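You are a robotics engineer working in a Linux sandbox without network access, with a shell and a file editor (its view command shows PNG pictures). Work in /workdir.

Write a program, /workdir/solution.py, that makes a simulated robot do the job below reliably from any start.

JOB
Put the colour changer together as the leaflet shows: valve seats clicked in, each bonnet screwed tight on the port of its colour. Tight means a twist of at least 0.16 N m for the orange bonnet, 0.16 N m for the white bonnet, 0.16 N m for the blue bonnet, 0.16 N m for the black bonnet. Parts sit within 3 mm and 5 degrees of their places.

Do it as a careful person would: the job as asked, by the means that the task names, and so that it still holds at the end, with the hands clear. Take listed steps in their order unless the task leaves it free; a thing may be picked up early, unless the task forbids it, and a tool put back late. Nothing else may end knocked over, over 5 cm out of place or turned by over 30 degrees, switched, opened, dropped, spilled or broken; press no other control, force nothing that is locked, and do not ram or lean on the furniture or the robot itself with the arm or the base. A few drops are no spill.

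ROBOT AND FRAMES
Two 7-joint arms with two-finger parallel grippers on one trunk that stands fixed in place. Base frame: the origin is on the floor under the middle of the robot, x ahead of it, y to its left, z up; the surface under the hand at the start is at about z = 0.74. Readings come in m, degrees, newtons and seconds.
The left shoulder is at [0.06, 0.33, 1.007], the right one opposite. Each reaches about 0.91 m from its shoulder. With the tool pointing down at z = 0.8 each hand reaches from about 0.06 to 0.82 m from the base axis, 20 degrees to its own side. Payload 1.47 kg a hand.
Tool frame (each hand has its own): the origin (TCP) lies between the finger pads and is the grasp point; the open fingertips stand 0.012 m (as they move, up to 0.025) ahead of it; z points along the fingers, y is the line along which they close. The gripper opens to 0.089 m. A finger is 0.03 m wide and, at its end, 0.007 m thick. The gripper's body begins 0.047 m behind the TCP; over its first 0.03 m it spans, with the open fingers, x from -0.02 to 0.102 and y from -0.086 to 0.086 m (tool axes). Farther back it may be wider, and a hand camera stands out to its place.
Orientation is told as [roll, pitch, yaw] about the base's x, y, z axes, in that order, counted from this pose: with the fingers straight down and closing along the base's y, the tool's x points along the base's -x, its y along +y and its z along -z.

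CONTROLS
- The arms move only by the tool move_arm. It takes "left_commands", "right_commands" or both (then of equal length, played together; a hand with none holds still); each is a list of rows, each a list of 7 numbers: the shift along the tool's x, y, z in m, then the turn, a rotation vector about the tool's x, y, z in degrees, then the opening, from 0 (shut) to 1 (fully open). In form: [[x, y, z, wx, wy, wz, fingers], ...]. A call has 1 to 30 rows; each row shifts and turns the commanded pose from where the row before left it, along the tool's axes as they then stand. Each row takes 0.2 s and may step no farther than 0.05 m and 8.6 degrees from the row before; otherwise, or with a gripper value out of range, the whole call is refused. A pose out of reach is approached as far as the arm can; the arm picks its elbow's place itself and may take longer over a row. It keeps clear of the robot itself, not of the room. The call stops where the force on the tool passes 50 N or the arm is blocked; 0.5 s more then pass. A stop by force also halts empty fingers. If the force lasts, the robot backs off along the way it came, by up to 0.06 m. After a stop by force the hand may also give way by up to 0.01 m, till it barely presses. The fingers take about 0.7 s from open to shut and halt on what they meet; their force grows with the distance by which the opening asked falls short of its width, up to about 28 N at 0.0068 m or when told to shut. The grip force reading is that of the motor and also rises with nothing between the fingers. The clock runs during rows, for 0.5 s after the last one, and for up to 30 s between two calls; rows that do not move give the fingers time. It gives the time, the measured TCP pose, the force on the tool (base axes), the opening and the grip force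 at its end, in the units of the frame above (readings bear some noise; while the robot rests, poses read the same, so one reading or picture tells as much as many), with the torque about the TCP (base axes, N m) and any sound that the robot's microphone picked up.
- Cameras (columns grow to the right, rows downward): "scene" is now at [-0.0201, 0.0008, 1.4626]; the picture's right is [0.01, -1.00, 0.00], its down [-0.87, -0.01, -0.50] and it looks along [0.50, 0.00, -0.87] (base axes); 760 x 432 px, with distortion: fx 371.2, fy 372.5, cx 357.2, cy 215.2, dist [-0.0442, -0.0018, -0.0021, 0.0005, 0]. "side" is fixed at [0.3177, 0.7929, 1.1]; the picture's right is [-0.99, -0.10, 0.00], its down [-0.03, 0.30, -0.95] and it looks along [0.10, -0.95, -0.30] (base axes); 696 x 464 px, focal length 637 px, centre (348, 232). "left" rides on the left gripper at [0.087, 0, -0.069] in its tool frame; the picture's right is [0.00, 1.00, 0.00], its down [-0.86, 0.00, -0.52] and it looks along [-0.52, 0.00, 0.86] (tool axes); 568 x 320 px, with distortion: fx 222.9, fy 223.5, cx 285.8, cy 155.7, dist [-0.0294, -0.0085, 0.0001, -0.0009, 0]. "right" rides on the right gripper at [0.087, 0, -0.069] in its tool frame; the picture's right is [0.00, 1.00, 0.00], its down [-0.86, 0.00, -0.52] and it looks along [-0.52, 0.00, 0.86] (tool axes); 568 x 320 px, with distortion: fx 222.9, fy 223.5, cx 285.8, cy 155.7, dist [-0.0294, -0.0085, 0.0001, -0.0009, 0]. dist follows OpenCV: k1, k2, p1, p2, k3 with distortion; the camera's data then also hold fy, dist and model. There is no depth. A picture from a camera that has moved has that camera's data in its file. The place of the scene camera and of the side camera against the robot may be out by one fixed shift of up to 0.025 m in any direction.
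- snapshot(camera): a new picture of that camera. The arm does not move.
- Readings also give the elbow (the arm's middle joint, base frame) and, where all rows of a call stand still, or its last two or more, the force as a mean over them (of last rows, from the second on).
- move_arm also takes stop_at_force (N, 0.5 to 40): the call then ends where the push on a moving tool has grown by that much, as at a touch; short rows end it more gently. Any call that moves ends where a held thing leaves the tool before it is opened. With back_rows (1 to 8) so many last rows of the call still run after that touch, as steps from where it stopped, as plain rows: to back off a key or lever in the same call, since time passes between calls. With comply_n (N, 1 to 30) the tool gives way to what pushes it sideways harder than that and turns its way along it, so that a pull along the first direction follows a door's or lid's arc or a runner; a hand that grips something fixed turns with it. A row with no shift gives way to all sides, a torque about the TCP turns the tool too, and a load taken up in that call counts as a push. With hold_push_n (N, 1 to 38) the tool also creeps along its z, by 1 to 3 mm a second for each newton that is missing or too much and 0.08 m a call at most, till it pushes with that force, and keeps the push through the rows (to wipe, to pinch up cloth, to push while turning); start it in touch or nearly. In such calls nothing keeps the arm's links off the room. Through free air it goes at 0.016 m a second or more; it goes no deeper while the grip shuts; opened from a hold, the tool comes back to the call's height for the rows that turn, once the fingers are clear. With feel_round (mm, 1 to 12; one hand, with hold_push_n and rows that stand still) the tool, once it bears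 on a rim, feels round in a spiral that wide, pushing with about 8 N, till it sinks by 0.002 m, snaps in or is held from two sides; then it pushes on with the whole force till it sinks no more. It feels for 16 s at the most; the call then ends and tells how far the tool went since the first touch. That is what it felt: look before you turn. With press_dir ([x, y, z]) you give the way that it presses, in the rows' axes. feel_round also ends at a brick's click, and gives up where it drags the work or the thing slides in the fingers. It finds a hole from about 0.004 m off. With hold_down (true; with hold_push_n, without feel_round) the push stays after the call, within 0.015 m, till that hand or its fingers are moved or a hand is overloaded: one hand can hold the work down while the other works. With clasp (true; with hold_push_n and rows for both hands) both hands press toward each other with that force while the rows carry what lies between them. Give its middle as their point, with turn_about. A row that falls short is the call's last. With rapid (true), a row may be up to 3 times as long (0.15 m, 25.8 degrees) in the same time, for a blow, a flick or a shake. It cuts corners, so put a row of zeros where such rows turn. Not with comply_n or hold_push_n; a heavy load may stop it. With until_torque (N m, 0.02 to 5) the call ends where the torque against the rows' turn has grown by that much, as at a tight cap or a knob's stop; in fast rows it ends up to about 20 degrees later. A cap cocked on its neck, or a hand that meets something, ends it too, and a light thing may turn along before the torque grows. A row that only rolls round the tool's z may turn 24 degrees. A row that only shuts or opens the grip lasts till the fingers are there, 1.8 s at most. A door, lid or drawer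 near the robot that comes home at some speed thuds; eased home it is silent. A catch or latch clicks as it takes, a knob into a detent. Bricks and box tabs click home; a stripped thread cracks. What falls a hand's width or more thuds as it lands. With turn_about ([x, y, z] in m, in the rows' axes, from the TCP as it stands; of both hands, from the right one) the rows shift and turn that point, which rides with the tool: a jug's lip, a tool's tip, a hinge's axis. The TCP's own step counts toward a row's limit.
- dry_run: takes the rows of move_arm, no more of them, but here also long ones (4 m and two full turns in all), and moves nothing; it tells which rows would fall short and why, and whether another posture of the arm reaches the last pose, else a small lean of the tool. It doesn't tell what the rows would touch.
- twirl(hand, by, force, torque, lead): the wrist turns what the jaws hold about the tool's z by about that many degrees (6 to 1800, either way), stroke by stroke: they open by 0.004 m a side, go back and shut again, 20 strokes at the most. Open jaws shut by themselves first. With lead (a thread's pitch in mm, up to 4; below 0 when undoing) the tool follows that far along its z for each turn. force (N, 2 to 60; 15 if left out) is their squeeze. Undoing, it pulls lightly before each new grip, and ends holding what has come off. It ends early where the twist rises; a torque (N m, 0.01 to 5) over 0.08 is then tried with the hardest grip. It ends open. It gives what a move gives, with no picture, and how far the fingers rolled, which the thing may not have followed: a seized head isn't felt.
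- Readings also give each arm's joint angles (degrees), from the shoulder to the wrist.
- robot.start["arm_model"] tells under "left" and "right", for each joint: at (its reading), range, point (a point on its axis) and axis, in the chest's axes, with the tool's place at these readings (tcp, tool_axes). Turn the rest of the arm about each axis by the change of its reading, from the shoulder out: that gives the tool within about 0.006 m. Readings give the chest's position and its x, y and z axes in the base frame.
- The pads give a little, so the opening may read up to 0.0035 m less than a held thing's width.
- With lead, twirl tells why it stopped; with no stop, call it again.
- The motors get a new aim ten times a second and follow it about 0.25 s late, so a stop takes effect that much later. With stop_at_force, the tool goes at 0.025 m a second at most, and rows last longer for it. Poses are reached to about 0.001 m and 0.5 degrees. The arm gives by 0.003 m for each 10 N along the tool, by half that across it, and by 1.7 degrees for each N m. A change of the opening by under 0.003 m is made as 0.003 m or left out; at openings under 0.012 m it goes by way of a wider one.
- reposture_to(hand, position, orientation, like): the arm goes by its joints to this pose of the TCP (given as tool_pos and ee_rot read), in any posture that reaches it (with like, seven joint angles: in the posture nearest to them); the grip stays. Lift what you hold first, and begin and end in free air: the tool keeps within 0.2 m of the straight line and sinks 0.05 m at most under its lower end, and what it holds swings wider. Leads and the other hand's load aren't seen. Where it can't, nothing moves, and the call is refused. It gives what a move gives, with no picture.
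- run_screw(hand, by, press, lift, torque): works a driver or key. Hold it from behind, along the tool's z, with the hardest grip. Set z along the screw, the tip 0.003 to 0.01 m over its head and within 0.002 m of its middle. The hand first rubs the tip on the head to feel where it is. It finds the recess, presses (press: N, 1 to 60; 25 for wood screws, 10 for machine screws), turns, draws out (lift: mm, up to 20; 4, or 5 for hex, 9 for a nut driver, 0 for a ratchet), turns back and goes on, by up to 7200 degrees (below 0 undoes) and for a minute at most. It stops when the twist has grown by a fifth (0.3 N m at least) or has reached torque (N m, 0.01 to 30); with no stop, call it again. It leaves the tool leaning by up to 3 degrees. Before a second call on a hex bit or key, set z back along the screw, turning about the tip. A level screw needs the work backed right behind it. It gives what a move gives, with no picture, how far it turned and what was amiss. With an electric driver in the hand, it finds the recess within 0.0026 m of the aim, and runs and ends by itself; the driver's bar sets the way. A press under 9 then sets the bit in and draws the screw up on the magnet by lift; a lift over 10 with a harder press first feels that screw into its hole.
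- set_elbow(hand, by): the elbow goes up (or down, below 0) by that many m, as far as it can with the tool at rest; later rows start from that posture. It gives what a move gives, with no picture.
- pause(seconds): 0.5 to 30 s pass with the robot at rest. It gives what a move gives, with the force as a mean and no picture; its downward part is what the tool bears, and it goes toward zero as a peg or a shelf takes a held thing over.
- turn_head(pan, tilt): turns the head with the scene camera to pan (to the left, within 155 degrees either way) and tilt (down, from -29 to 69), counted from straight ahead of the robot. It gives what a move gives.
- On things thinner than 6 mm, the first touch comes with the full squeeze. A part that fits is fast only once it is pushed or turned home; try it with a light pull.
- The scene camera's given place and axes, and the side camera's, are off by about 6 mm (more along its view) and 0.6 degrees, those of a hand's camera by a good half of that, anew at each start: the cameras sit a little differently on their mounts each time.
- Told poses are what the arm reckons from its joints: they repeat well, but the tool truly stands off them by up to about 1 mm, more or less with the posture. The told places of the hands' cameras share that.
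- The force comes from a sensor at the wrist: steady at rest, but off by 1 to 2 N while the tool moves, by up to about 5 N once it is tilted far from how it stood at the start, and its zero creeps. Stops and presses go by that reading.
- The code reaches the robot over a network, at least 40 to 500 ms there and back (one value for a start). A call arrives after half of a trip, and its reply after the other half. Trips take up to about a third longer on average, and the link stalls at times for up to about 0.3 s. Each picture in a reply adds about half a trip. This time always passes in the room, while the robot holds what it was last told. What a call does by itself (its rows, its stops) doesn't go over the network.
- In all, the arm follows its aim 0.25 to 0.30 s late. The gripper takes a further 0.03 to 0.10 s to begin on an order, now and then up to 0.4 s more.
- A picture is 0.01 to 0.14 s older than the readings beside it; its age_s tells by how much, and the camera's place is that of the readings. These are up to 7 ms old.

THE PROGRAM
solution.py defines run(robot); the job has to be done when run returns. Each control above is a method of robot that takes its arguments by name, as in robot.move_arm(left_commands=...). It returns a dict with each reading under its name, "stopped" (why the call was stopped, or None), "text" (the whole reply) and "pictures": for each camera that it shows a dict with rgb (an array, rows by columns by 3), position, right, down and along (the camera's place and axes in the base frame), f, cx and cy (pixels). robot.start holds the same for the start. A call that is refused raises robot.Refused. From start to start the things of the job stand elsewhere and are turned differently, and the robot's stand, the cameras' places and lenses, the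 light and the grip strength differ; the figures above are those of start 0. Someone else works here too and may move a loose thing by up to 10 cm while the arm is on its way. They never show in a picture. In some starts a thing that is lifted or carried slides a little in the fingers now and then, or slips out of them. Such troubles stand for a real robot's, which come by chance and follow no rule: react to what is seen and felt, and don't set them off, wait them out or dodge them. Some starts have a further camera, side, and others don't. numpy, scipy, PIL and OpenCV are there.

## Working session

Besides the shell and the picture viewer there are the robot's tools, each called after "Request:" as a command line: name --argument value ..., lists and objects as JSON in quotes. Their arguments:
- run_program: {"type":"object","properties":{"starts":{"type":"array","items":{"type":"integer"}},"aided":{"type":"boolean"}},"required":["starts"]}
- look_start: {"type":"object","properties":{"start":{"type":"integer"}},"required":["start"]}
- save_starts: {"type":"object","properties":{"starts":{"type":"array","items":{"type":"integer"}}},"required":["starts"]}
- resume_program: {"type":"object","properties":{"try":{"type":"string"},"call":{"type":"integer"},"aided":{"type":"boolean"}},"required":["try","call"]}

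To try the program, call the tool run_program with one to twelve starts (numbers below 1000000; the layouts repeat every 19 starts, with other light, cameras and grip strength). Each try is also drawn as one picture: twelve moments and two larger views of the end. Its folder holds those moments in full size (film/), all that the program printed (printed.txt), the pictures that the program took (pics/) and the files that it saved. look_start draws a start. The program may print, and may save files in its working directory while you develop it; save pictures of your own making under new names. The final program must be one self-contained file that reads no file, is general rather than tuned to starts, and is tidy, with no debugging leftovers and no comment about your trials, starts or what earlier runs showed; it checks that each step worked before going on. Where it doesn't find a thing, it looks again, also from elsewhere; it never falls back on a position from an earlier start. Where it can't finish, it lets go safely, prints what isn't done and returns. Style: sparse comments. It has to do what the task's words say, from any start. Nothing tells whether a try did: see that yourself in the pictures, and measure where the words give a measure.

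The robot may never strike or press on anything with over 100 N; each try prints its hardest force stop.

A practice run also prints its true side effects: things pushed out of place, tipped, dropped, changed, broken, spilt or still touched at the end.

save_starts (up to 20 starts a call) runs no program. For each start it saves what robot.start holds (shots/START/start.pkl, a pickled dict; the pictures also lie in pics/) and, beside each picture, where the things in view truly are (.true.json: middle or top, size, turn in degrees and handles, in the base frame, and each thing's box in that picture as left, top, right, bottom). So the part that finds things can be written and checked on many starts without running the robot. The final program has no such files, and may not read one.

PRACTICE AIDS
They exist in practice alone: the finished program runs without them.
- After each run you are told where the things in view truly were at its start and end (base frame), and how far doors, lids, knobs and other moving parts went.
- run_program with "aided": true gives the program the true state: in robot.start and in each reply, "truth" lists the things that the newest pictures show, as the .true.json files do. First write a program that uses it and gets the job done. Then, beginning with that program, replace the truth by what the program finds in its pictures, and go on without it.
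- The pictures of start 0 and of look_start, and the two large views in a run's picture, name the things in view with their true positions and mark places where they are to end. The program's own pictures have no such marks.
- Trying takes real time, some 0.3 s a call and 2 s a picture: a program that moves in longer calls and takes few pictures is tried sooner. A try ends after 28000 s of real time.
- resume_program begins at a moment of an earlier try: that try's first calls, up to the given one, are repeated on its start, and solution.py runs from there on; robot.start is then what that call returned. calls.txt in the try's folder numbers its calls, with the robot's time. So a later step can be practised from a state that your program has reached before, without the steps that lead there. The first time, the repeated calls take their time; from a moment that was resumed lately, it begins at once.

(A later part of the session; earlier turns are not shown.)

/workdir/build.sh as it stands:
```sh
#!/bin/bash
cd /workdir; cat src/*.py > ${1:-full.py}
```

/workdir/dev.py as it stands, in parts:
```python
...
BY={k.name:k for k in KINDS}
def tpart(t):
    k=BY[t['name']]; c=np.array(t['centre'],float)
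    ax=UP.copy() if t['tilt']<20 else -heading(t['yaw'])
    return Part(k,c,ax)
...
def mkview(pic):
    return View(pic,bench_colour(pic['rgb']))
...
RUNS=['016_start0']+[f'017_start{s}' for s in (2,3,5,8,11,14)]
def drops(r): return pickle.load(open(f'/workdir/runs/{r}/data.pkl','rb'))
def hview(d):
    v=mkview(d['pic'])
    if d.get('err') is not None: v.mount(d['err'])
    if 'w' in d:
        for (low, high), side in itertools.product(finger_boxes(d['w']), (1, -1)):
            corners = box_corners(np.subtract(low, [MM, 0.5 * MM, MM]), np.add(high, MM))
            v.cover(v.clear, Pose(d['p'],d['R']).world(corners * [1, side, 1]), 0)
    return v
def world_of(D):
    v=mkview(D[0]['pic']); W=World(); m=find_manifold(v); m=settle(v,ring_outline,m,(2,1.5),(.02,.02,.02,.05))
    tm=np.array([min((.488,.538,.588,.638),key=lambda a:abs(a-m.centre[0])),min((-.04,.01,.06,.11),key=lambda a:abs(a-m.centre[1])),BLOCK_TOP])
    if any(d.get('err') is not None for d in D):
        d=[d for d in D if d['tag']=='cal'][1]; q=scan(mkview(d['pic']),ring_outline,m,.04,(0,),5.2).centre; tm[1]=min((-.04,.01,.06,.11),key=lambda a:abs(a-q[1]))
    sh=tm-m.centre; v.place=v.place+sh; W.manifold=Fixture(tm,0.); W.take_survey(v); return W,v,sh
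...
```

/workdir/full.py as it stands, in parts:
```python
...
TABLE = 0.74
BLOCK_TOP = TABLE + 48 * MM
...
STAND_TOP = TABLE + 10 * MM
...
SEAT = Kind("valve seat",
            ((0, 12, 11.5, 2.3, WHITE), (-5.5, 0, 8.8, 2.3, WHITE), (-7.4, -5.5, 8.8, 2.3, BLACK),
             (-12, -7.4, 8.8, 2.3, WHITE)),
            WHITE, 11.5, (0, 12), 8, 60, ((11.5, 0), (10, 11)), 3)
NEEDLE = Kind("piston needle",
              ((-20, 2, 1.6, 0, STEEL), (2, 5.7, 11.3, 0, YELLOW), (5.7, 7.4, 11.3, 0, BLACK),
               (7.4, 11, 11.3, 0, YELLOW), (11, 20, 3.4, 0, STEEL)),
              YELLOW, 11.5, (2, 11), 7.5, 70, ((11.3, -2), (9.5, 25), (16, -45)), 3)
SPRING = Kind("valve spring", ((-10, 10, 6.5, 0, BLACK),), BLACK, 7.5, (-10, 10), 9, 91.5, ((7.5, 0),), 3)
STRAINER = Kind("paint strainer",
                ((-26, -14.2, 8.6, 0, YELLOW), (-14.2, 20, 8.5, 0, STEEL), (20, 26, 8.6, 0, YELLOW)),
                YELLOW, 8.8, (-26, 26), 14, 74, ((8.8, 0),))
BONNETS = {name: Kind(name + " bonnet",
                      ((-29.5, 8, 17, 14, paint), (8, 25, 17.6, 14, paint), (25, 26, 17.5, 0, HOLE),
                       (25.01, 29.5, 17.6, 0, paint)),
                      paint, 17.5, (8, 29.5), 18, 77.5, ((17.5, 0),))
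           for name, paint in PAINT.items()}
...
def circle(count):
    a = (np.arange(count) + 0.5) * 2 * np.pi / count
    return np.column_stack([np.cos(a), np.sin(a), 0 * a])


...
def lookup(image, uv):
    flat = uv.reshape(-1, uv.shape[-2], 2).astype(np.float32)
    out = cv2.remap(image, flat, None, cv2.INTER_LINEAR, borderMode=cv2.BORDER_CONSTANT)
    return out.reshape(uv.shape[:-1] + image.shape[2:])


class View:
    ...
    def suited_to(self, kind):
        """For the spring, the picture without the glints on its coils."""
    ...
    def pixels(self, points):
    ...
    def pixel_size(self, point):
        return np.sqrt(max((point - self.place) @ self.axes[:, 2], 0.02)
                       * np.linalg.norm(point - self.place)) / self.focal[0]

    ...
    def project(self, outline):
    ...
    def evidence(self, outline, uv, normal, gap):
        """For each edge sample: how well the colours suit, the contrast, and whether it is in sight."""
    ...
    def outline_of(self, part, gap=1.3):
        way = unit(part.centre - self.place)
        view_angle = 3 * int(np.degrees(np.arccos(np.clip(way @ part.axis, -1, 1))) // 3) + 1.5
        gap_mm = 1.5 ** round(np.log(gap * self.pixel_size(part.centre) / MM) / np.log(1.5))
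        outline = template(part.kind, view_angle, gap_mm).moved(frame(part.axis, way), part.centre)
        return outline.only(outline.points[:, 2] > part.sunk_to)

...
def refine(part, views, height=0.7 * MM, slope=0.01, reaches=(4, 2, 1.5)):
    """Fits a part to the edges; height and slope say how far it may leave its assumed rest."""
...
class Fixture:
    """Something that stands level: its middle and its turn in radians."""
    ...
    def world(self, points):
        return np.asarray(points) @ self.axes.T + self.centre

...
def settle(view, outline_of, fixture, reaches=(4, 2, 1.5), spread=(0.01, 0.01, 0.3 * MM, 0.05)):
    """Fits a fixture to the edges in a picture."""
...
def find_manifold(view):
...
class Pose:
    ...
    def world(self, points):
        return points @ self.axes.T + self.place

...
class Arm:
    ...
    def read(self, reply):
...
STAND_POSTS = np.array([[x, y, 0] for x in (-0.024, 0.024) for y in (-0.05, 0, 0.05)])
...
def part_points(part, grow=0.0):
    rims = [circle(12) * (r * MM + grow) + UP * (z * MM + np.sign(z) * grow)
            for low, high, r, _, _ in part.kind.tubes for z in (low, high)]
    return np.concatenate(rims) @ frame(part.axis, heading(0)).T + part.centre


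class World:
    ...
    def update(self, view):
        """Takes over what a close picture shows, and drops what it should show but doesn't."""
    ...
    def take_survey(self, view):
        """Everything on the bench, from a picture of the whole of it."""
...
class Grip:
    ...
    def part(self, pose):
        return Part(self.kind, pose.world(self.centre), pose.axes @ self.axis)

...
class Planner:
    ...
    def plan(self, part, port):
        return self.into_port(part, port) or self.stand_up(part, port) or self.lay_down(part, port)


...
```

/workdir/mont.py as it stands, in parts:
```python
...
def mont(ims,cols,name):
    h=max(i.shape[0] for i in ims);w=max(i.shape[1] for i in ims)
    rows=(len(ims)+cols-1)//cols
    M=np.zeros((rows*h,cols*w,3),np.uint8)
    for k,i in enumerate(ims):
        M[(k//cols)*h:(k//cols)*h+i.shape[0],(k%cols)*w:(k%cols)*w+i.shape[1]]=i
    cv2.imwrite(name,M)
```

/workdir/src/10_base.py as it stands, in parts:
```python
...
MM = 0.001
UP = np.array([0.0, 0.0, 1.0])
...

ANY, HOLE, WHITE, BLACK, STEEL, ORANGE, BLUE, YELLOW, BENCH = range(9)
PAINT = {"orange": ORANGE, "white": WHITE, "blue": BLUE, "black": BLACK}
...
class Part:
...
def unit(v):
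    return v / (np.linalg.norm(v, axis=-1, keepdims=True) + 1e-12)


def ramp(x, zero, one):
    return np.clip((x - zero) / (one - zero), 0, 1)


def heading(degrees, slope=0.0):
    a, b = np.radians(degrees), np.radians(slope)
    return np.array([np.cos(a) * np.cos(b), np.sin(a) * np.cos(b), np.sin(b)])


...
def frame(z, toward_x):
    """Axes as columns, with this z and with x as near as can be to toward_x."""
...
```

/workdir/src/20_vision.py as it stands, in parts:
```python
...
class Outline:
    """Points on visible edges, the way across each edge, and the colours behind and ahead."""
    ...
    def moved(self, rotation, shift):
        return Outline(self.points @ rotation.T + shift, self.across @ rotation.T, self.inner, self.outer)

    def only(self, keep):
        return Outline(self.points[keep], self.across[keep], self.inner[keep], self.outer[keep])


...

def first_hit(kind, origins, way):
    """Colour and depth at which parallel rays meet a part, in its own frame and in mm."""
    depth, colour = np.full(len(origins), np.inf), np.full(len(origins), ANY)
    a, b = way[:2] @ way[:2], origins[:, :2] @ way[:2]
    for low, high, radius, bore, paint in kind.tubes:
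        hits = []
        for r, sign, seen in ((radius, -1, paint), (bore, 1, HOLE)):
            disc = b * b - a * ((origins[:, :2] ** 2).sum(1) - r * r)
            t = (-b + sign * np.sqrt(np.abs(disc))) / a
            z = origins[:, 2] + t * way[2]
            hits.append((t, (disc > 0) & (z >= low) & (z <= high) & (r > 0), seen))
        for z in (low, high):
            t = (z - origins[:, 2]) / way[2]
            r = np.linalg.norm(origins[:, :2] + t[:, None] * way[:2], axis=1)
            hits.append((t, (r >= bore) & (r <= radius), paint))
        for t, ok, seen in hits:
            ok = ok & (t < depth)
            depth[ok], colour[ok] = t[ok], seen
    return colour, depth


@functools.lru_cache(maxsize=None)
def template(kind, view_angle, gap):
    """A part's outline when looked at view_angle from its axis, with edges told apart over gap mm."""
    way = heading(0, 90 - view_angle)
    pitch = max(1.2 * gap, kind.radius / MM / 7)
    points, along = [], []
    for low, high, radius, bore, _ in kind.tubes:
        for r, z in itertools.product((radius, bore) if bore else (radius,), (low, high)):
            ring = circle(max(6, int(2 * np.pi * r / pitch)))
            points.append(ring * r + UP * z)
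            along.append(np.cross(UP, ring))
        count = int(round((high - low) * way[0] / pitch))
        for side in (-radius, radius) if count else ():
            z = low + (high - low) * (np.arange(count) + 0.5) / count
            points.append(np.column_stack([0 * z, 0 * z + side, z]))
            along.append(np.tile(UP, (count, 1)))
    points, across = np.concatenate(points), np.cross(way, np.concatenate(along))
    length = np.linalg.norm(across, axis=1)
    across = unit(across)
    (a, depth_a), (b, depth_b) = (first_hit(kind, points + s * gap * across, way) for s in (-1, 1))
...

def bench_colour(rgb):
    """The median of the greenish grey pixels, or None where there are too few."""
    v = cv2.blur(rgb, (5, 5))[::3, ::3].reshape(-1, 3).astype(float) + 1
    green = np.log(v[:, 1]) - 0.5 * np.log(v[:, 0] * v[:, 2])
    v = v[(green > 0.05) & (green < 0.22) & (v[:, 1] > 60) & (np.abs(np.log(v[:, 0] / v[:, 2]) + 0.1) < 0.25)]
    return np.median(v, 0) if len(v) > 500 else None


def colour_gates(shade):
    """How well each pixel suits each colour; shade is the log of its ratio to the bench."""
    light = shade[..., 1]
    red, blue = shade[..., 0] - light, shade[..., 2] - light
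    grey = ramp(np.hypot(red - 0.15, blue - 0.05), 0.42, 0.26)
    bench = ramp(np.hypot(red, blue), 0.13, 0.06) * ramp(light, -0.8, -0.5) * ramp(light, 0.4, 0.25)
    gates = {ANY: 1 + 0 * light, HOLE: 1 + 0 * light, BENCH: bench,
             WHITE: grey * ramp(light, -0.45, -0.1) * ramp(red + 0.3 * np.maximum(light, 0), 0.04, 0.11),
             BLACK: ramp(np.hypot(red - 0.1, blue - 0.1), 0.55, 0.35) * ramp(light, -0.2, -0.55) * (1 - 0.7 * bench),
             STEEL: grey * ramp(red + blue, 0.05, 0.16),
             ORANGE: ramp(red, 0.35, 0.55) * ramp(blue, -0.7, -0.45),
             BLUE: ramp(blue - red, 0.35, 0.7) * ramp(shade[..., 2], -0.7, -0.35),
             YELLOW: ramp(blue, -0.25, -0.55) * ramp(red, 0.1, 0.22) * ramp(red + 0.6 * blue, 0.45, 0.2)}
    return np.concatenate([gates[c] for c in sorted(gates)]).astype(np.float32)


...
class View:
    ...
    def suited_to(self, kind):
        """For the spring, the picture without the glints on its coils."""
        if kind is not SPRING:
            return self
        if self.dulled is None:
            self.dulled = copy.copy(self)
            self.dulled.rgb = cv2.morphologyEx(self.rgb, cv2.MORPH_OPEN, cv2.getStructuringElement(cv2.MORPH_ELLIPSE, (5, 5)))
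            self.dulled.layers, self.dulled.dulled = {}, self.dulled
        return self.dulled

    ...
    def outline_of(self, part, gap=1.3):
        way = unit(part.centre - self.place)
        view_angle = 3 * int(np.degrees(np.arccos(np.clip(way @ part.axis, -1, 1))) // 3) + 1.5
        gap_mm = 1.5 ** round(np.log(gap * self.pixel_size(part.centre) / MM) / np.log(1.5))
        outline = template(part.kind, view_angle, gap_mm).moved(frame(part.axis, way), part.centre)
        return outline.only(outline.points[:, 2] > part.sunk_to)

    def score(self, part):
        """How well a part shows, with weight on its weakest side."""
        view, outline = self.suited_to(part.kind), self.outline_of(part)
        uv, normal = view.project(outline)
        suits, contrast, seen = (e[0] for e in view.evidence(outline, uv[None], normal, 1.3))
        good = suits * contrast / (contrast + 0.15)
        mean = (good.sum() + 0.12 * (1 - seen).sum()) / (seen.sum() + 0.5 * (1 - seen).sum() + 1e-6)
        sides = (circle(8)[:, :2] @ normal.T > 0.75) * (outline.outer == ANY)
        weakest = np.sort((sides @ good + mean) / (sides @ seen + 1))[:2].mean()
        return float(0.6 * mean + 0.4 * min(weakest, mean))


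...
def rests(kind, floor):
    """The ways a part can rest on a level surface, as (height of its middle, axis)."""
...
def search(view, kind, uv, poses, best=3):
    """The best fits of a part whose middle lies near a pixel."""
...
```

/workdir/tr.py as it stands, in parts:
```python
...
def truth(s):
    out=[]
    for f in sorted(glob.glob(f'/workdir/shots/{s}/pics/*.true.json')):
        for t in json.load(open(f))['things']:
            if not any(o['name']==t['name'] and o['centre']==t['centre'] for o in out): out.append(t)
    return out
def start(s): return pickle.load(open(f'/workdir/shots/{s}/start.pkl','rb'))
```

```bash
cd /workdir; cat tr.py t4.py mont.py pl.sh; ls shots | tr '\n' ' '; ls shots/0 shots/0/pics; python3 -c "
from tr import *
for t in truth(0): print(t)
" | cut -c1-220
```

```text
import json,glob,pickle,numpy as np
def truth(s):
    out=[]
    for f in sorted(glob.glob(f'/workdir/shots/{s}/pics/*.true.json')):
        for t in json.load(open(f))['things']:
            if not any(o['name']==t['name'] and o['centre']==t['centre'] for o in out): out.append(t)
    return out
def start(s): return pickle.load(open(f'/workdir/shots/{s}/start.pkl','rb'))
from dev import *
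from tr import start,truth
import sys
ims=[]
def show(v,W,k=2):
    im=cv2.resize(v.rgb[...,::-1],None,fx=k,fy=k,interpolation=cv2.INTER_CUBIC)
    def dots(P,c):
        for p in v.pixels(P): cv2.circle(im,tuple(((p+.5)*k).astype(int).tolist()),1,c,-1)
    for p in W.loose:
        dots(v.outline_of(p).points,(255,0,255)); cv2.putText(im,p.kind.name.split()[-1][:3]+f'{p.score:.2f}'[1:],tuple((v.pixels(p.centre)*k+[10,-10]).astype(int).tolist()),0,.4,(0,0,255))
    dots(W.leaflet.world(leaflet_outline().points),(0,0,255))
    if W.stand: dots(W.stand.world(stand_outline().points),(0,0,255)); dots(W.stand.world(STAND_POSTS),(0,255,0))
    for b in MANIFOLD_BOXES: dots(W.manifold.world(box_corners(*b)),(0,255,255))
    dots(W.bare_cells,(0,90,0))
    c=v.pixels(np.array([.44,.03,.74]))*k; x,y=int(max(0,c[0]-330)),int(max(0,c[1]-240))
    return im[y:y+420,x:x+620]
for s in map(int,sys.argv[1:]):
    S=start(s); v=mkview(S['pictures']['scene']); T=truth(s); t0=time.time()
    W=World(); m=find_manifold(v); m=settle(v,ring_outline,m,(2,1.5),(.02,.02,.02,.05))
    tm=np.array([min((.488,.538,.588,.638),key=lambda a:abs(a-m.centre[0])),min((-.04,.01,.06,.11),key=lambda a:abs(a-m.centre[1])),BLOCK_TOP])
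    v.place=v.place+tm-m.centre; W.manifold=Fixture(tm,0.); W.take_survey(v)
    errs=[];miss=[]
    for t in T:
        if t['name'] in BY:
            d=[np.linalg.norm(p.centre-t['centre']) for p in W.loose if p.kind.name==t['name']]
            if d and min(d)<.03: errs.append(round(min(d)*1000))
            else: miss.append(t['name'])
    print(s,(tm-m.centre).round(3),'leaf',round(W.leaflet.score,2),'stand',W.stand and round(W.stand.score,2),errs,miss,round(time.time()-t0,1))
    ims.append(show(v,W))
mont(ims[:9],3,'v/a.png')
if ims[9:]: mont(ims[9:],3,'v/b.png')
import cv2,numpy as np,sys
def mont(ims,cols,name):
    h=max(i.shape[0] for i in ims);w=max(i.shape[1] for i in ims)
    rows=(len(ims)+cols-1)//cols
    M=np.zeros((rows*h,cols*w,3),np.uint8)
    for k,i in enumerate(ims):
        M[(k//cols)*h:(k//cols)*h+i.shape[0],(k%cols)*w:(k%cols)*w+i.shape[1]]=i
    cv2.imwrite(name,M)
#!/bin/bash
d=${1:-$(ls -d /workdir/runs/* | tail -1)}; echo $d; grep -v fine $d/printed.txt | sed 's/ q \[[^]]*\]//; s/; the commanded pose is now the measured one//; s/stopped in row \([0-9]*\) ([a-z]* hand)/STOP\1/; s/the [a-z]* tool went since the first touch/went/' | cut -c1-${2:-420}
0 1 10 11 12 13 14 15 16 17 18 2 3 4 5 6 7 8 9 shots/0:
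pics
start.pkl

shots/0/pics:
000_left.json
000_left.png
000_left.true.json
000_right.json
000_right.png
000_right.true.json
000_scene.json
000_scene.png
000_scene.true.json
000_side.json
000_side.png
000_side.true.json
{'name': 'piston needle', 'centre': [0.337, -0.147, 0.772], 'size': [0.023, 0.023, 0.04], 'yaw': 93.0, 'tilt': 0, 'foot_top_z': [0.752, 0.792], 'box': [54, 12, 78, 34]}
{'name': 'valve spring', 'centre': [0.289, -0.15, 0.76], 'size': [0.015, 0.015, 0.02], 'yaw': 93.0, 'tilt': 0, 'foot_top_z': [0.75, 0.77], 'box': [50, -25, 73, -7]}
{'name': 'piston needle', 'centre': [0.34, -0.197, 0.772], 'size': [0.023, 0.023, 0.04], 'yaw': 93.0, 'tilt': 0, 'foot_top_z': [0.752, 0.792], 'box': [25, 17, 49, 38]}
{'name': 'valve spring', 'centre': [0.292, -0.2, 0.76], 'size': [0.015, 0.015, 0.02], 'yaw': 93.0, 'tilt': 0, 'foot_top_z': [0.75, 0.77], 'box': [23, -18, 46, 1]}
{'name': 'piston needle', 'centre': [0.343, -0.247, 0.772], 'size': [0.023, 0.023, 0.04], 'yaw': 93.0, 'tilt': 0, 'foot_top_z': [0.752, 0.792], 'box': [0, 24, 22, 45]}
{'name': 'valve spring', 'centre': [0.295, -0.25, 0.76], 'size': [0.015, 0.015, 0.02], 'yaw': 93.0, 'tilt': 0, 'foot_top_z': [0.75, 0.77], 'box': [0, -9, 20, 9]}
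{'name': 'paint strainer', 'centre': [0.397, 0.131, 0.766], 'size': [0.018, 0.018, 0.052], 'yaw': -70.0, 'tilt': 0, 'foot_top_z': [0.74, 0.792], 'box': [265, 55, 280, 73]}
{'name': 'valve seat', 'centre': [0.404, 0.202, 0.752], 'size': [0.023, 0.023, 0.024], 'yaw': -167.0, 'tilt': 0, 'foot_top_z': [0.74, 0.764], 'box': [313, 58, 328, 76]}
{'name': 'valve seat', 'centre': [0.242, 0.059, 0.752], 'size': [0.023, 0.023, 0.024], 'yaw': 172.0, 'tilt': 0, 'foot_top_z': [0.74, 0.764], 'box': [196, -89, 220, -59]}
{'name': 'valve seat', 'centre': [0.409, -0.185, 0.752], 'size': [0.023, 0.023, 0.024], 'yaw': 56.0, 'tilt': 0, 'foot_top_z': [0.74, 0.764], 'box': [64, 65, 88, 83]}
{'name': 'orange bonnet', 'centre': [0.324, 0.075, 0.757], 'size': [0.035, 0.035, 0.059], 'yaw': -6.0, 'tilt': 90, 'foot_top_z': [0.74, 0.775], 'box': [213, -24, 243, 32]}
{'name': 'white bonnet', 'centre': [0.295, -0.062, 0.757], 'size': [0.035, 0.035, 0.059], 'yaw': 157.0, 'tilt': 90, 'foot_top_z': [0.74, 0.775], 'box': [105, -51, 142, 12]}
{'name': 'blue bonnet', 'centre': [0.45, 0.259, 0.757], 'size': [0.035, 0.035, 0.059], 'yaw': -91.0, 'tilt': 90, 'foot_top_z': [0.74, 0.775], 'box': [332, 85, 376, 109]}
{'name': 'black bonnet', 'centre': [0.385, -0.022, 0.757], 'size': [0.035, 0.035, 0.059], 'yaw': 29.0, 'tilt': 90, 'foot_top_z': [0.74, 0.775], 'box': [145, 28, 194, 78]}
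{'name': 'needle stand', 'centre': [0.316, -0.198, 0.757], 'size': [0.15, 0.09, 0.034], 'yaw': -87.0, 'tilt': 0, 'foot_top_z': [0.74, 0.774], 'box': [-10, -39, 112, 53]}
{'name': 'leaflet', 'centre': [0.711, 0.017, 0.873], 'size': [0.42, 0.193, 0.265], 'yaw': -103.0, 'tilt': 0, 'foot_top_z': [0.74, 1.005], 'box': [30, 157, 330, 354]}
```

```bash
cd /workdir
cat > t8.py <<'EOF'
from dev import *
from tr import start,truth
import sys
class FR:
    def __init__(s,S): s.start=S
def mkworld(s):
    S=start(s); v=mkview(S['pictures']['scene']); T=truth(s)
    W=World(); m=find_manifold(v); m=settle(v,ring_outline,m,(2,1.5),(.02,.02,.02,.05))
    tm=np.array([min((.488,.538,.588,.638),key=lambda a:abs(a-m.centre[0])),min((-.04,.01,.06,.11),key=lambda a:abs(a-m.centre[1])),BLOCK_TOP])
    v.place=v.place+tm-m.centre; W.manifold=Fixture(tm,0.); W.take_survey(v)
    st=[t for t in T if t['name']=='needle stand']
    if st: W.stand=Fixture(np.array([*st[0]['centre'][:2],STAND_TOP]),np.radians(st[0]['yaw']+90))
    W.loose=[]; return W
def load(s):
    try: C=pickle.load(open('worlds.pkl','rb'))
    except Exception: C={}
    if s not in C: C[s]=mkworld(s).__dict__; pickle.dump(C,open('worlds.pkl','wb'))
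    W=World(); W.__dict__.update(C[s]); W.loose=[tpart(t) for t in truth(s) if t['name'] in BY]
    arms=[Arm(FR(start(s)),side) for side in ('left','right')]
    return W,arms
STEPS_=[(k,p) for k in (SEAT,NEEDLE,SPRING) for p in ('orange','white','blue')]+[(STRAINER,'black')]+[(k,p) for p,k in BONNETS.items()]
if __name__=='__main__':
  for s in map(int,sys.argv[1:]):
    W,arms=load(s); P=Planner(W,arms); out=[]; t0=time.time(); worst=0
    for kind,port in STEPS_:
        txt=''
        for it in range(5):
            t1=time.time()
            c=sorted([p for p in W.loose if p.kind is kind],key=lambda p:np.linalg.norm(p.centre-W.manifold.port(port)))
            if not c: txt+='?'; W.fitted[port].append(kind); break
            p=c[0]; m=P.plan(p,port); worst=max(worst,time.time()-t1)
            if m is None: txt+='X'; W.loose.remove(p); W.fitted[port].append(kind); print('  fail',kind.name,port,p.centre,p.axis); break
            txt+=f'{m.arm.side[0]}{m.grip.slant}{"L"*m.grip.lengthwise}({m.cost:.0f})'
            m.arm.pose=m.put; m.arm.mount_error=np.zeros(6); W.loose.remove(p)
            if m.into_port: W.fitted[port].append(kind); break
            q=m.grip.part(m.put); q.centre[2]=TABLE+(kind.half if q.tilt<20 else kind.radius); W.loose.append(q)
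        out.append(txt)
    print(s,W.manifold.centre[:2],' '.join(out),f'{time.time()-t0:.0f}s worst {worst:.1f}')
EOF
timeout 560 python3 t8.py 0 1 2 3 4
```

```text
Traceback (most recent call last):
  File "/workdir/t8.py", line 33, in <module>
    txt+=f'{m.arm.side[0]}{m.grip.slant}{"L"*m.grip.lengthwise}({m.cost:.0f})'
                                         ~~~^~~~~~~~~~~~~~~~~~
TypeError: can't multiply sequence by non-int of type 'numpy.bool'
```

```bash
cd /workdir; sed -i 's/"L"\*m.grip.lengthwise/"L"*bool(m.grip.lengthwise)/' t8.py; timeout 560 python3 t8.py 0 1 2 3 4
```

```text
0 [ 0.488 -0.04 ] r0(2) r0(1) r0(1) r0(2) r0(2) r0(2) r0(3) l0(3) l0(2) r0(0) r-45(1)r0(0) r70(1)r0(0) l-55(1)l0(0) l-55(1)l0(0) 4s worst 0.6
1 [0.638 0.11 ] l0(2) l0(1) l0(1) l0(1) l0(1) l0(1) l0(2) l0(2) l0(2) l0(0) l-55(2)l0(0) r55(2)l0(0) l55(3)l0(0) l-55(2)l0(0) 4s worst 0.7
2 [0.538 0.11 ] l0(2) l0(1) r0(2) l0(1) l0(1) l0(1) l0(2) l0(2) l0(2) r0(0) r55(1)l0(1) r-90(4)r55(1)l0(0) l-90(2)r55(1)r0(0) r-45(1)r0(0) 6s worst 1.7
3 [ 0.638 -0.04 ] l0(2) l0(1) l0(1) l0(1) l0(1) r0(2) l0(2) l0(2) r0(2) r0(0) l70(1)l0(0) r-55(1)r0(0) r70(3)r0(0) r55(1)r0(0) 4s worst 0.5
4 [0.638 0.06 ] l0(2) l0(1) l0(1) l0(1) l0(1) l0(1) l0(2) l0(2) l0(2) l0(0) l-45(1)l0(0) l55(1)l0(0) l-45(2)l0(0) l-45(1)l0(0) 4s worst 0.6
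```

```bash
cd /workdir; timeout 560 python3 t8.py 5 6 7 8 9 10 11 12 13 14 15 16 17 18
```

```text
5 [0.588 0.01 ] l0(2) l0(1) l0(1) l0(1) l0(1) l0(1) l0(2) l0(2) l0(2) l0(1) l-55(1)l0(0) l-55(1)l0(0) l110(3)l55(1)l0(0) l55(1)l0(0) 4s worst 1.0
6 [0.488 0.01 ] l0(2) l0(1) l0(1) l0(1) l0(1) l0(1) l0(2) l0(2) l0(2) l0(1) r-55(2)r0(0) r70(3)r0(0) l-45(1)l0(0) l90L(3)r-45(1)l0(0) 5s worst 1.0
7 [0.638 0.06 ] l0(2) l0(1) l0(1) l0(1) l0(1) l0(1) l0(2) l0(2) l0(2) l0(0) l-45(2)l0(0) l-45(1)l0(0) l55(1)l0(0) l55(1)l0(0) 5s worst 1.1
8 [ 0.538 -0.04 ] l0(2) l0(1) l0(1) l0(1) l0(1) l0(1) l0(2) l0(2) l0(2) l0(0) l55(2)l0(0) r-55(2)r0(0) r-55(1)l0(0) l-55(1)r0(0) 4s worst 0.6
9 [0.538 0.06 ] l0(3) l0(1) l0(1) l0(1) l0(1) l0(1) l0(2) l0(2) l0(2) l0(0) l-45(1)l0(0) l55(3)l0(0) l-45(2)l0(0) r-55(2)r0(0) 4s worst 0.8
10 [0.638 0.11 ] l0(2) l0(1) l0(1) l0(1) l0(1) l0(1) l0(2) l0(2) l0(2) l0(0) l55(1)l0(0) l70(4)l0(0) l-55(1)l0(0) l55(1)l0(0) 4s worst 0.6
11 [0.488 0.01 ] r0(2) r0(1) r0(2) r0(1) r0(1) r0(2) r0(2) r0(3) r0(3) r0(0) r55(1)r0(0) r55(1)r0(0) l-55(2)l0(0) l-90(2)r-45(1)r0(0) 5s worst 1.1
12 [0.588 0.01 ] l0(2) l0(1) l0(1) l0(1) l0(1) l0(1) l0(2) l0(2) l0(2) l0(0) l-45(1)l0(0) l-45(1)l0(0) l-45(1)l0(0) r-55(2)r0(0) 3s worst 0.4
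13 [ 0.538 -0.04 ] l0(2) l0(1) l0(1) l0(1) l0(1) l0(1) l0(2) l0(2) l0(2) l0(0) r70(3)l0(0) r-45(1)r0(0) r70(2)r0(0) r-90(2)r-45(1)r0(0) 5s worst 1.1
14 [0.488 0.01 ] r0(2) r0(1) r0(1) r0(1) r0(1) r0(2) r0(2) r0(2) r0(3) r0(0) l-90(3)r55(2)l0(0) r-45(1)r0(0) r-45(1)r0(0) r-55(2)r0(0) 5s worst 1.0
15 [0.588 0.06 ] l0(2) l0(1) l0(1) l0(1) l0(1) l0(1) l0(2) l0(2) l0(2) l0(0) l-45(1)l0(0) l55(2)l0(0) l55(1)l0(0) l55(2)l0(0) 4s worst 0.9
16 [0.588 0.06 ] l0(2) l0(1) l0(1) l0(1) l0(1) l0(1) l0(2) l0(2) l0(2) l0(0) l70(2)l0(0) l55(3)l0(0) l55(1)l0(0) l70(3)l0(0) 4s worst 0.6
17 [ 0.488 -0.04 ] l0(2) l0(1) l0(1) l0(1) l0(1) l0(1) l0(2) l0(2) l0(2) l0(0) l-55(1)l0(1) l55(1)l0(0) l-55(2)l0(0) r-55(2)r0(0) 4s worst 0.5
18 [0.588 0.01 ] l0(2) l0(1) l0(1) l0(1) l0(1) l0(1) l0(2) l0(2) l0(2) l0(0) l-45(1)l0(0) r-45(2)r0(0) l-45(1)l0(0) r70(1)r0(0) 4s worst 0.4
```

```bash
cd /workdir; cat > t9.py <<'EOF'
from dev import *
import sys
def ev(v,p,size=190):
    view, outline = v.suited_to(p.kind), v.outline_of(p)
    uv, normal = view.project(outline)
    suits, contrast, seen = (e[0] for e in view.evidence(outline, uv[None], normal, 1.3))
    c=v.pixels(p.centre); k=size/2/(max(.022,p.kind.half*1.4)/v.pixel_size(p.centre))
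    A=np.array([[k,0,size/2-k*c[0]],[0,k,size/2-k*c[1]]])
    im=cv2.warpAffine(v.rgb[...,::-1].copy(),A,(size,size),flags=cv2.INTER_CUBIC)
    for q,s,ct,se in zip(uv,suits,contrast,seen):
        q=A@[*q,1]; col=(255,0,255) if se<.5 else (0,0,255) if s<.35 else (255,128,0) if ct<.12 else (0,255,0)
        cv2.circle(im,(int(round(q[0])),int(round(q[1]))),1,col,-1)
    cv2.putText(im,f'{p.score:.2f}',(2,12),0,.45,(0,0,255)); return im
if __name__=='__main__':
  res={}
  for r in RUNS:
    D=drops(r)
    for i,d in enumerate(D):
        if d['tag'] in('pre','close'):
            v=hview(d)
            for t in d['truth']:
                if t['name'] not in BY or (t['tilt']>20 and 'bonn' not in t['name']): continue
                p=tpart(t)
                if p.kind is NEEDLE: p.sunk_to=STAND_TOP+.023
                if np.linalg.norm(p.centre-v.place)>.26 or lookup(v.clear,v.pixels(part_points(p,.003))).min()<.5: continue
                q=refine(p,[v]); res.setdefault(t['name'],[]).append((q.score,np.linalg.norm(q.centre-p.centre),v,q))
  ims=[]
  for k,L in sorted(res.items()):
    L.sort(key=lambda x:x[0]); print(k,len(L),np.percentile([x[0] for x in L],[0,10,25,50,90]).round(2),np.percentile([x[1]*1000 for x in L],[50,90,100]).round(1))
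    ims+=[ev(x[2],x[3]) for x in [L[int(len(L)*f)] for f in (0,.03,.06,.1,.15,.2,.3,.5)]]
  mont(ims,8,'v/a.png')
EOF
python3 t9.py
```

```text
black bonnet 13 [0.01 0.02 0.03 0.45 0.59] [1.6 4.7 5. ]
blue bonnet 19 [0.03 0.03 0.06 0.37 0.6 ] [0.6 3.4 4.4]
orange bonnet 13 [0.02 0.02 0.04 0.57 0.65] [1.  2.7 4. ]
paint strainer 24 [0.25 0.32 0.38 0.4  0.46] [0.9 1.9 3.2]
piston needle 104 [0.27 0.35 0.4  0.45 0.54] [0.7 1.3 2.4]
valve seat 66 [0.21 0.24 0.27 0.34 0.58] [0.7 1.5 1.9]
valve spring 117 [0.06 0.19 0.24 0.34 0.53] [0.9 2.1 4.4]
white bonnet 23 [0.01 0.03 0.19 0.26 0.35] [1.2 2.  3.3]
```

View /workdir/v/a.png

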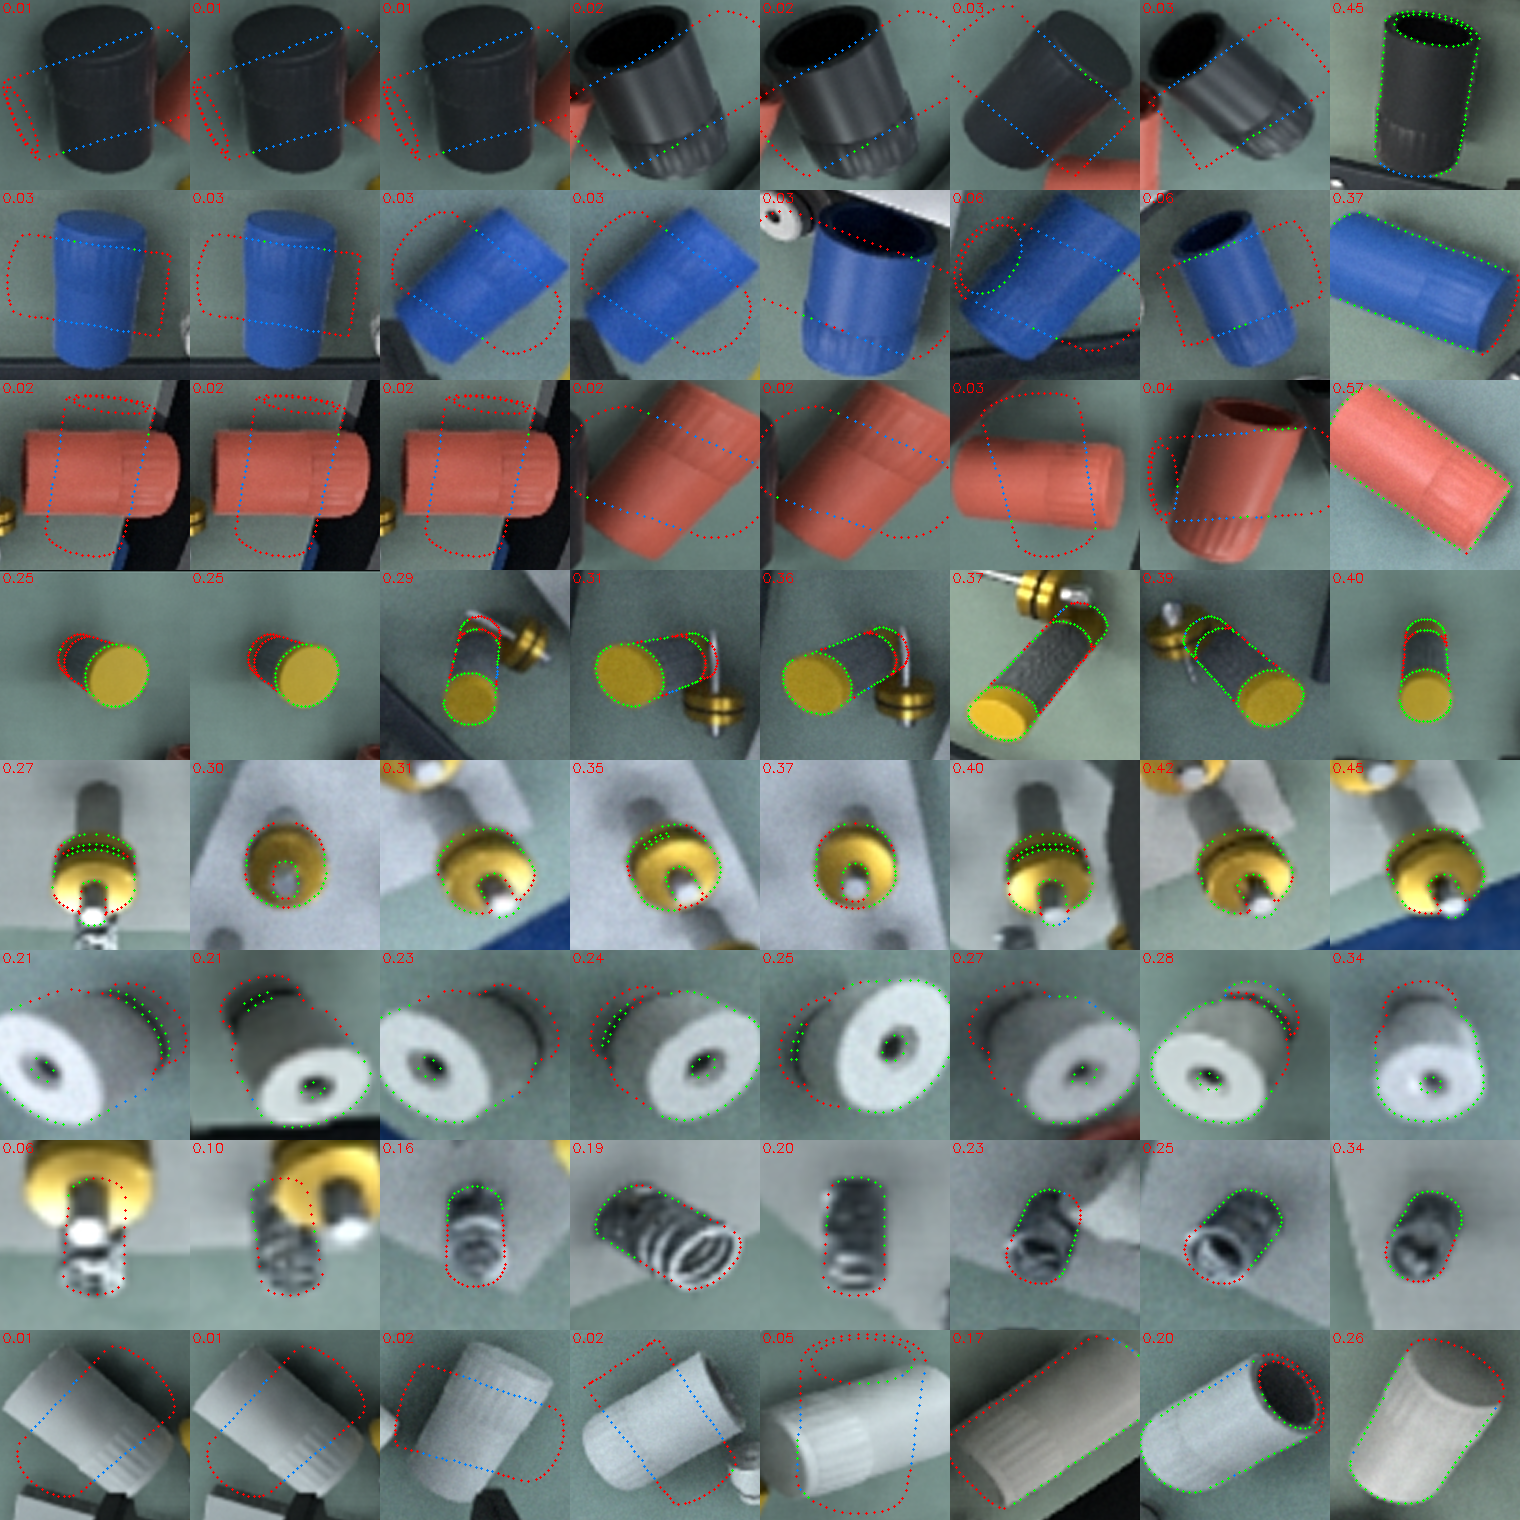

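```bash
cd /workdir; python3 - <<'EOF'
import re
p='src/10_base.py'; s=open(p).read()
s=s.replace("ANY, HOLE, WHITE, BLACK, STEEL, ORANGE, BLUE, YELLOW, BENCH = range(9)","ANY, HOLE, WHITE, BLACK, STEEL, ORANGE, BLUE, YELLOW, BENCH, SHADED_WHITE = range(10)")
open(p,'w').write(s)
p='src/20_vision.py'; s=open(p).read()
a=s.index("def first_hit"); b=s.index("def bench_colour")
s=s[:a]+'''def first_hit(kind, origins, way):
    """Colour, depth and surface normal where parallel rays meet a part, in its own frame and in mm."""
    depth, colour, normal = np.full(len(origins), np.inf), np.full(len(origins), ANY), 0 * origins
    a, b = way[:2] @ way[:2], origins[:, :2] @ way[:2]
    for low, high, radius, bore, paint in kind.tubes:
        hits = []
        for r, sign, seen in ((radius, -1, paint), (bore, 1, HOLE)):
            disc = b * b - a * ((origins[:, :2] ** 2).sum(1) - r * r)
            t = (-b + sign * np.sqrt(np.abs(disc))) / a
            at = origins + t[:, None] * way
            hits.append((t, (disc > 0) & (at[:, 2] >= low) & (at[:, 2] <= high) & (r > 0), seen, unit(at * [1, 1, 0])))
        for z, sign in ((low, -1), (high, 1)):
            t = (z - origins[:, 2]) / way[2]
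            r = np.linalg.norm(origins[:, :2] + t[:, None] * way[:2], axis=1)
            hits.append((t, (r >= bore) & (r <= radius), paint, 0 * origins + sign * UP))
        for t, ok, seen, facing in hits:
            ok = ok & (t < depth)
            depth[ok], colour[ok], normal[ok] = t[ok], seen, facing[ok]
    return colour, depth, normal


@functools.lru_cache(maxsize=None)
def template(kind, view_angle, gap):
    """A part's edges and creases, seen at view_angle from its axis, and the normals either side."""
    way = heading(0, 90 - view_angle)
    pitch = max(1.2 * gap, kind.radius / MM / 7)
    points, along = [], []
    for low, high, radius, bore, _ in kind.tubes:
        for r, z in itertools.product((radius, bore) if bore else (radius,), (low, high)):
            ring = circle(max(6, int(2 * np.pi * r / pitch)))
            points.append(ring * r + UP * z)
            along.append(np.cross(UP, ring))
        count = int(round((high - low) * way[0] / pitch))
        for side in (-radius, radius) if count else ():
            z = low + (high - low) * (np.arange(count) + 0.5) / count
            points.append(np.column_stack([0 * z, 0 * z + side, z]))
            along.append(np.tile(UP, (count, 1)))
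    points, across = np.concatenate(points), np.cross(way, np.concatenate(along))
    length = np.linalg.norm(across, axis=1)
    across = unit(across)
    (a, _, na), (b, _, nb), (near_a, da, near_na), (near_b, db, near_nb) = (
        first_hit(kind, points + s * across, way) for s in (-gap, gap, -0.01, 0.01))
    crease = (a == b) & (np.abs(na - nb)[:, 2] > 0.5) & (np.abs(near_na - near_nb)[:, 2] > 0.5)
    keep = (((a != b) & (near_a != near_b) | crease) & (np.maximum(a, b) > HOLE)
            & (np.minimum(da, db) > -2.5) & (length > 0.15))
    swap = a < b
    across[swap] *= -1
    normals = np.where(swap[:, None], [nb, na], [na, nb])
    flat = points - np.outer(points @ way, way)
    chosen = []
    for i in np.flatnonzero(keep):
        if all(np.linalg.norm(flat[chosen] - flat[i], axis=1) + 2 * pitch * (across[chosen] @ across[i] < 0)
               > 0.7 * pitch):
            chosen.append(i)
    return Outline(points * MM, across, np.maximum(a, b), np.minimum(a, b)).only(chosen), normals[:, chosen]


'''+s[b:]
s=s.replace('''             BLACK: ramp(np.hypot(red - 0.1''','''             SHADED_WHITE: grey * ramp(light, -1.1, -0.7) * (1 - 0.4 * bench),
             BLACK: ramp(np.hypot(red - 0.1''')
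old=s[s.index("        outline = template(part.kind, view_angle, gap_mm)"):s.index("    def score(self, part)")]
s=s.replace(old,'''        outline, normals = template(part.kind, view_angle, gap_mm)
        axes = frame(part.axis, way)
        outline = outline.moved(axes, part.centre)
        # The light comes from above, so a crease shows where one of its faces looks up.
        lit_inner, lit_outer = normals @ axes[2]
        crease = outline.inner == outline.outer
        outline.across[crease & (lit_outer > lit_inner)] *= -1
        lit = np.where(crease, np.maximum(lit_inner, lit_outer), lit_inner)
        outline.inner = np.where((outline.inner == WHITE) & (lit < 0.45), SHADED_WHITE, outline.inner)
        outline.outer = np.where(crease, HOLE, np.where(outline.outer == WHITE, SHADED_WHITE, outline.outer))
        shows = ~crease | (np.abs(lit_inner - lit_outer) > 0.7) & np.isin(outline.inner, (WHITE, YELLOW))
        return outline.only(shows & (outline.points[:, 2] > part.sunk_to))

''')
s=s.replace('''        """For the spring, the picture without the glints on its coils."""''','''        """For the spring, the picture with finely striped patches made evenly dark."""''')
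s=s.replace('''            self.dulled.rgb = cv2.morphologyEx(self.rgb, cv2.MORPH_OPEN, cv2.getStructuringElement(cv2.MORPH_ELLIPSE, (5, 5)))
''','''            low, high = (cv2.morphologyEx(self.rgb, way, cv2.getStructuringElement(cv2.MORPH_ELLIPSE, (5, 5))) + 1.0
                         for way in (cv2.MORPH_OPEN, cv2.MORPH_CLOSE))
            stripes = cv2.blur(np.log(high / low).mean(-1), (3, 3))
            self.dulled.rgb = low * (1 - 0.4 * ramp(stripes, 0.15, 0.5))[..., None]
''')
open(p,'w').write(s)
EOF
cat > t9.py <<'EOF'
from dev import *
import sys
def ev(v,p,size=190,text=''):
    view, outline = v.suited_to(p.kind), v.outline_of(p)
    uv, normal = view.project(outline)
    suits, contrast, seen = (e[0] for e in view.evidence(outline, uv[None], normal, 1.3))
    c=v.pixels(p.centre); k=size/2/(max(.024,p.kind.half*1.5)/v.pixel_size(p.centre))
    A=np.array([[k,0,size/2-k*c[0]],[0,k,size/2-k*c[1]]])
    im=cv2.warpAffine(v.rgb[...,::-1].copy(),A,(size,size),flags=cv2.INTER_CUBIC)
    for q,s,ct,se in zip(uv,suits,contrast,seen):
        q=A@[*q,1]; col=(255,0,255) if se<.5 else (0,0,255) if s<.35 else (255,128,0) if ct<.12 else (0,255,0)
        cv2.circle(im,(int(round(q[0])),int(round(q[1]))),1,col,-1)
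    cv2.putText(im,f'{p.score:.2f} {text}',(2,12),0,.45,(0,0,255)); return im
if __name__=='__main__':
  res={}
  for r in RUNS:
    D=drops(r); W,_,_=world_of(D)
    for i,d in enumerate(D):
        if d['tag'] in('pre','close'):
            v=hview(d)
            for t in d['truth']:
                if t['name'] not in BY: continue
                p=tpart(t); nm=t['name']
                if p.kind is NEEDLE and t['tilt']<20: p.sunk_to=STAND_TOP+.023
                if np.linalg.norm(p.centre-v.place)>.26 or lookup(v.clear,v.pixels(part_points(p,.003))).min()<.5: continue
                if t['tilt']>20:
                    c=search(v,p.kind,v.pixels(p.centre),rests(p.kind,STAND_TOP if p.centre[2]>TABLE+p.kind.radius+.007 and p.kind is SPRING else TABLE))
                    if not c: print('none',r,i,t); continue
                    q=c[0]; nm+=' lying'*('bonn' not in nm)
                else: q=refine(p,[v])
                res.setdefault(nm,[]).append((q.score,np.linalg.norm(q.centre-p.centre),v,q))
            if W.stand and d['truth']:
                st=settle(v,stand_outline,W.stand,(6,3,2))
                for post in st.world(STAND_POSTS):
                    p=Part(SPRING,post+UP*.01,UP)
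                    if np.linalg.norm(p.centre-v.place)>.26 or lookup(v.clear,v.pixels(part_points(p,.003))).min()<.5: continue
                    if all(np.linalg.norm((post-t['centre'])[:2])>.015 for t in d['truth'] if t['name'] in BY):
                        q=refine(p,[v]); res.setdefault('bare',[]).append((-q.score,0,v,q))
  ims=[]
  for k,L in sorted(res.items()):
    L.sort(key=lambda x:x[0]); print(k,len(L),np.percentile([x[0] for x in L],[0,10,25,50,90]).round(2),np.percentile([x[1]*1000 for x in L],[50,90,100]).round(1))
    ims+=[ev(x[2],x[3],160) for x in [L[int(len(L)*f)] for f in (0,.05,.12,.25,.5)]]
  mont(ims,10,'v/a.png')
EOF
python3 t9.py
```

```text
bash:  3334 Killed                     python3 t9.py
```

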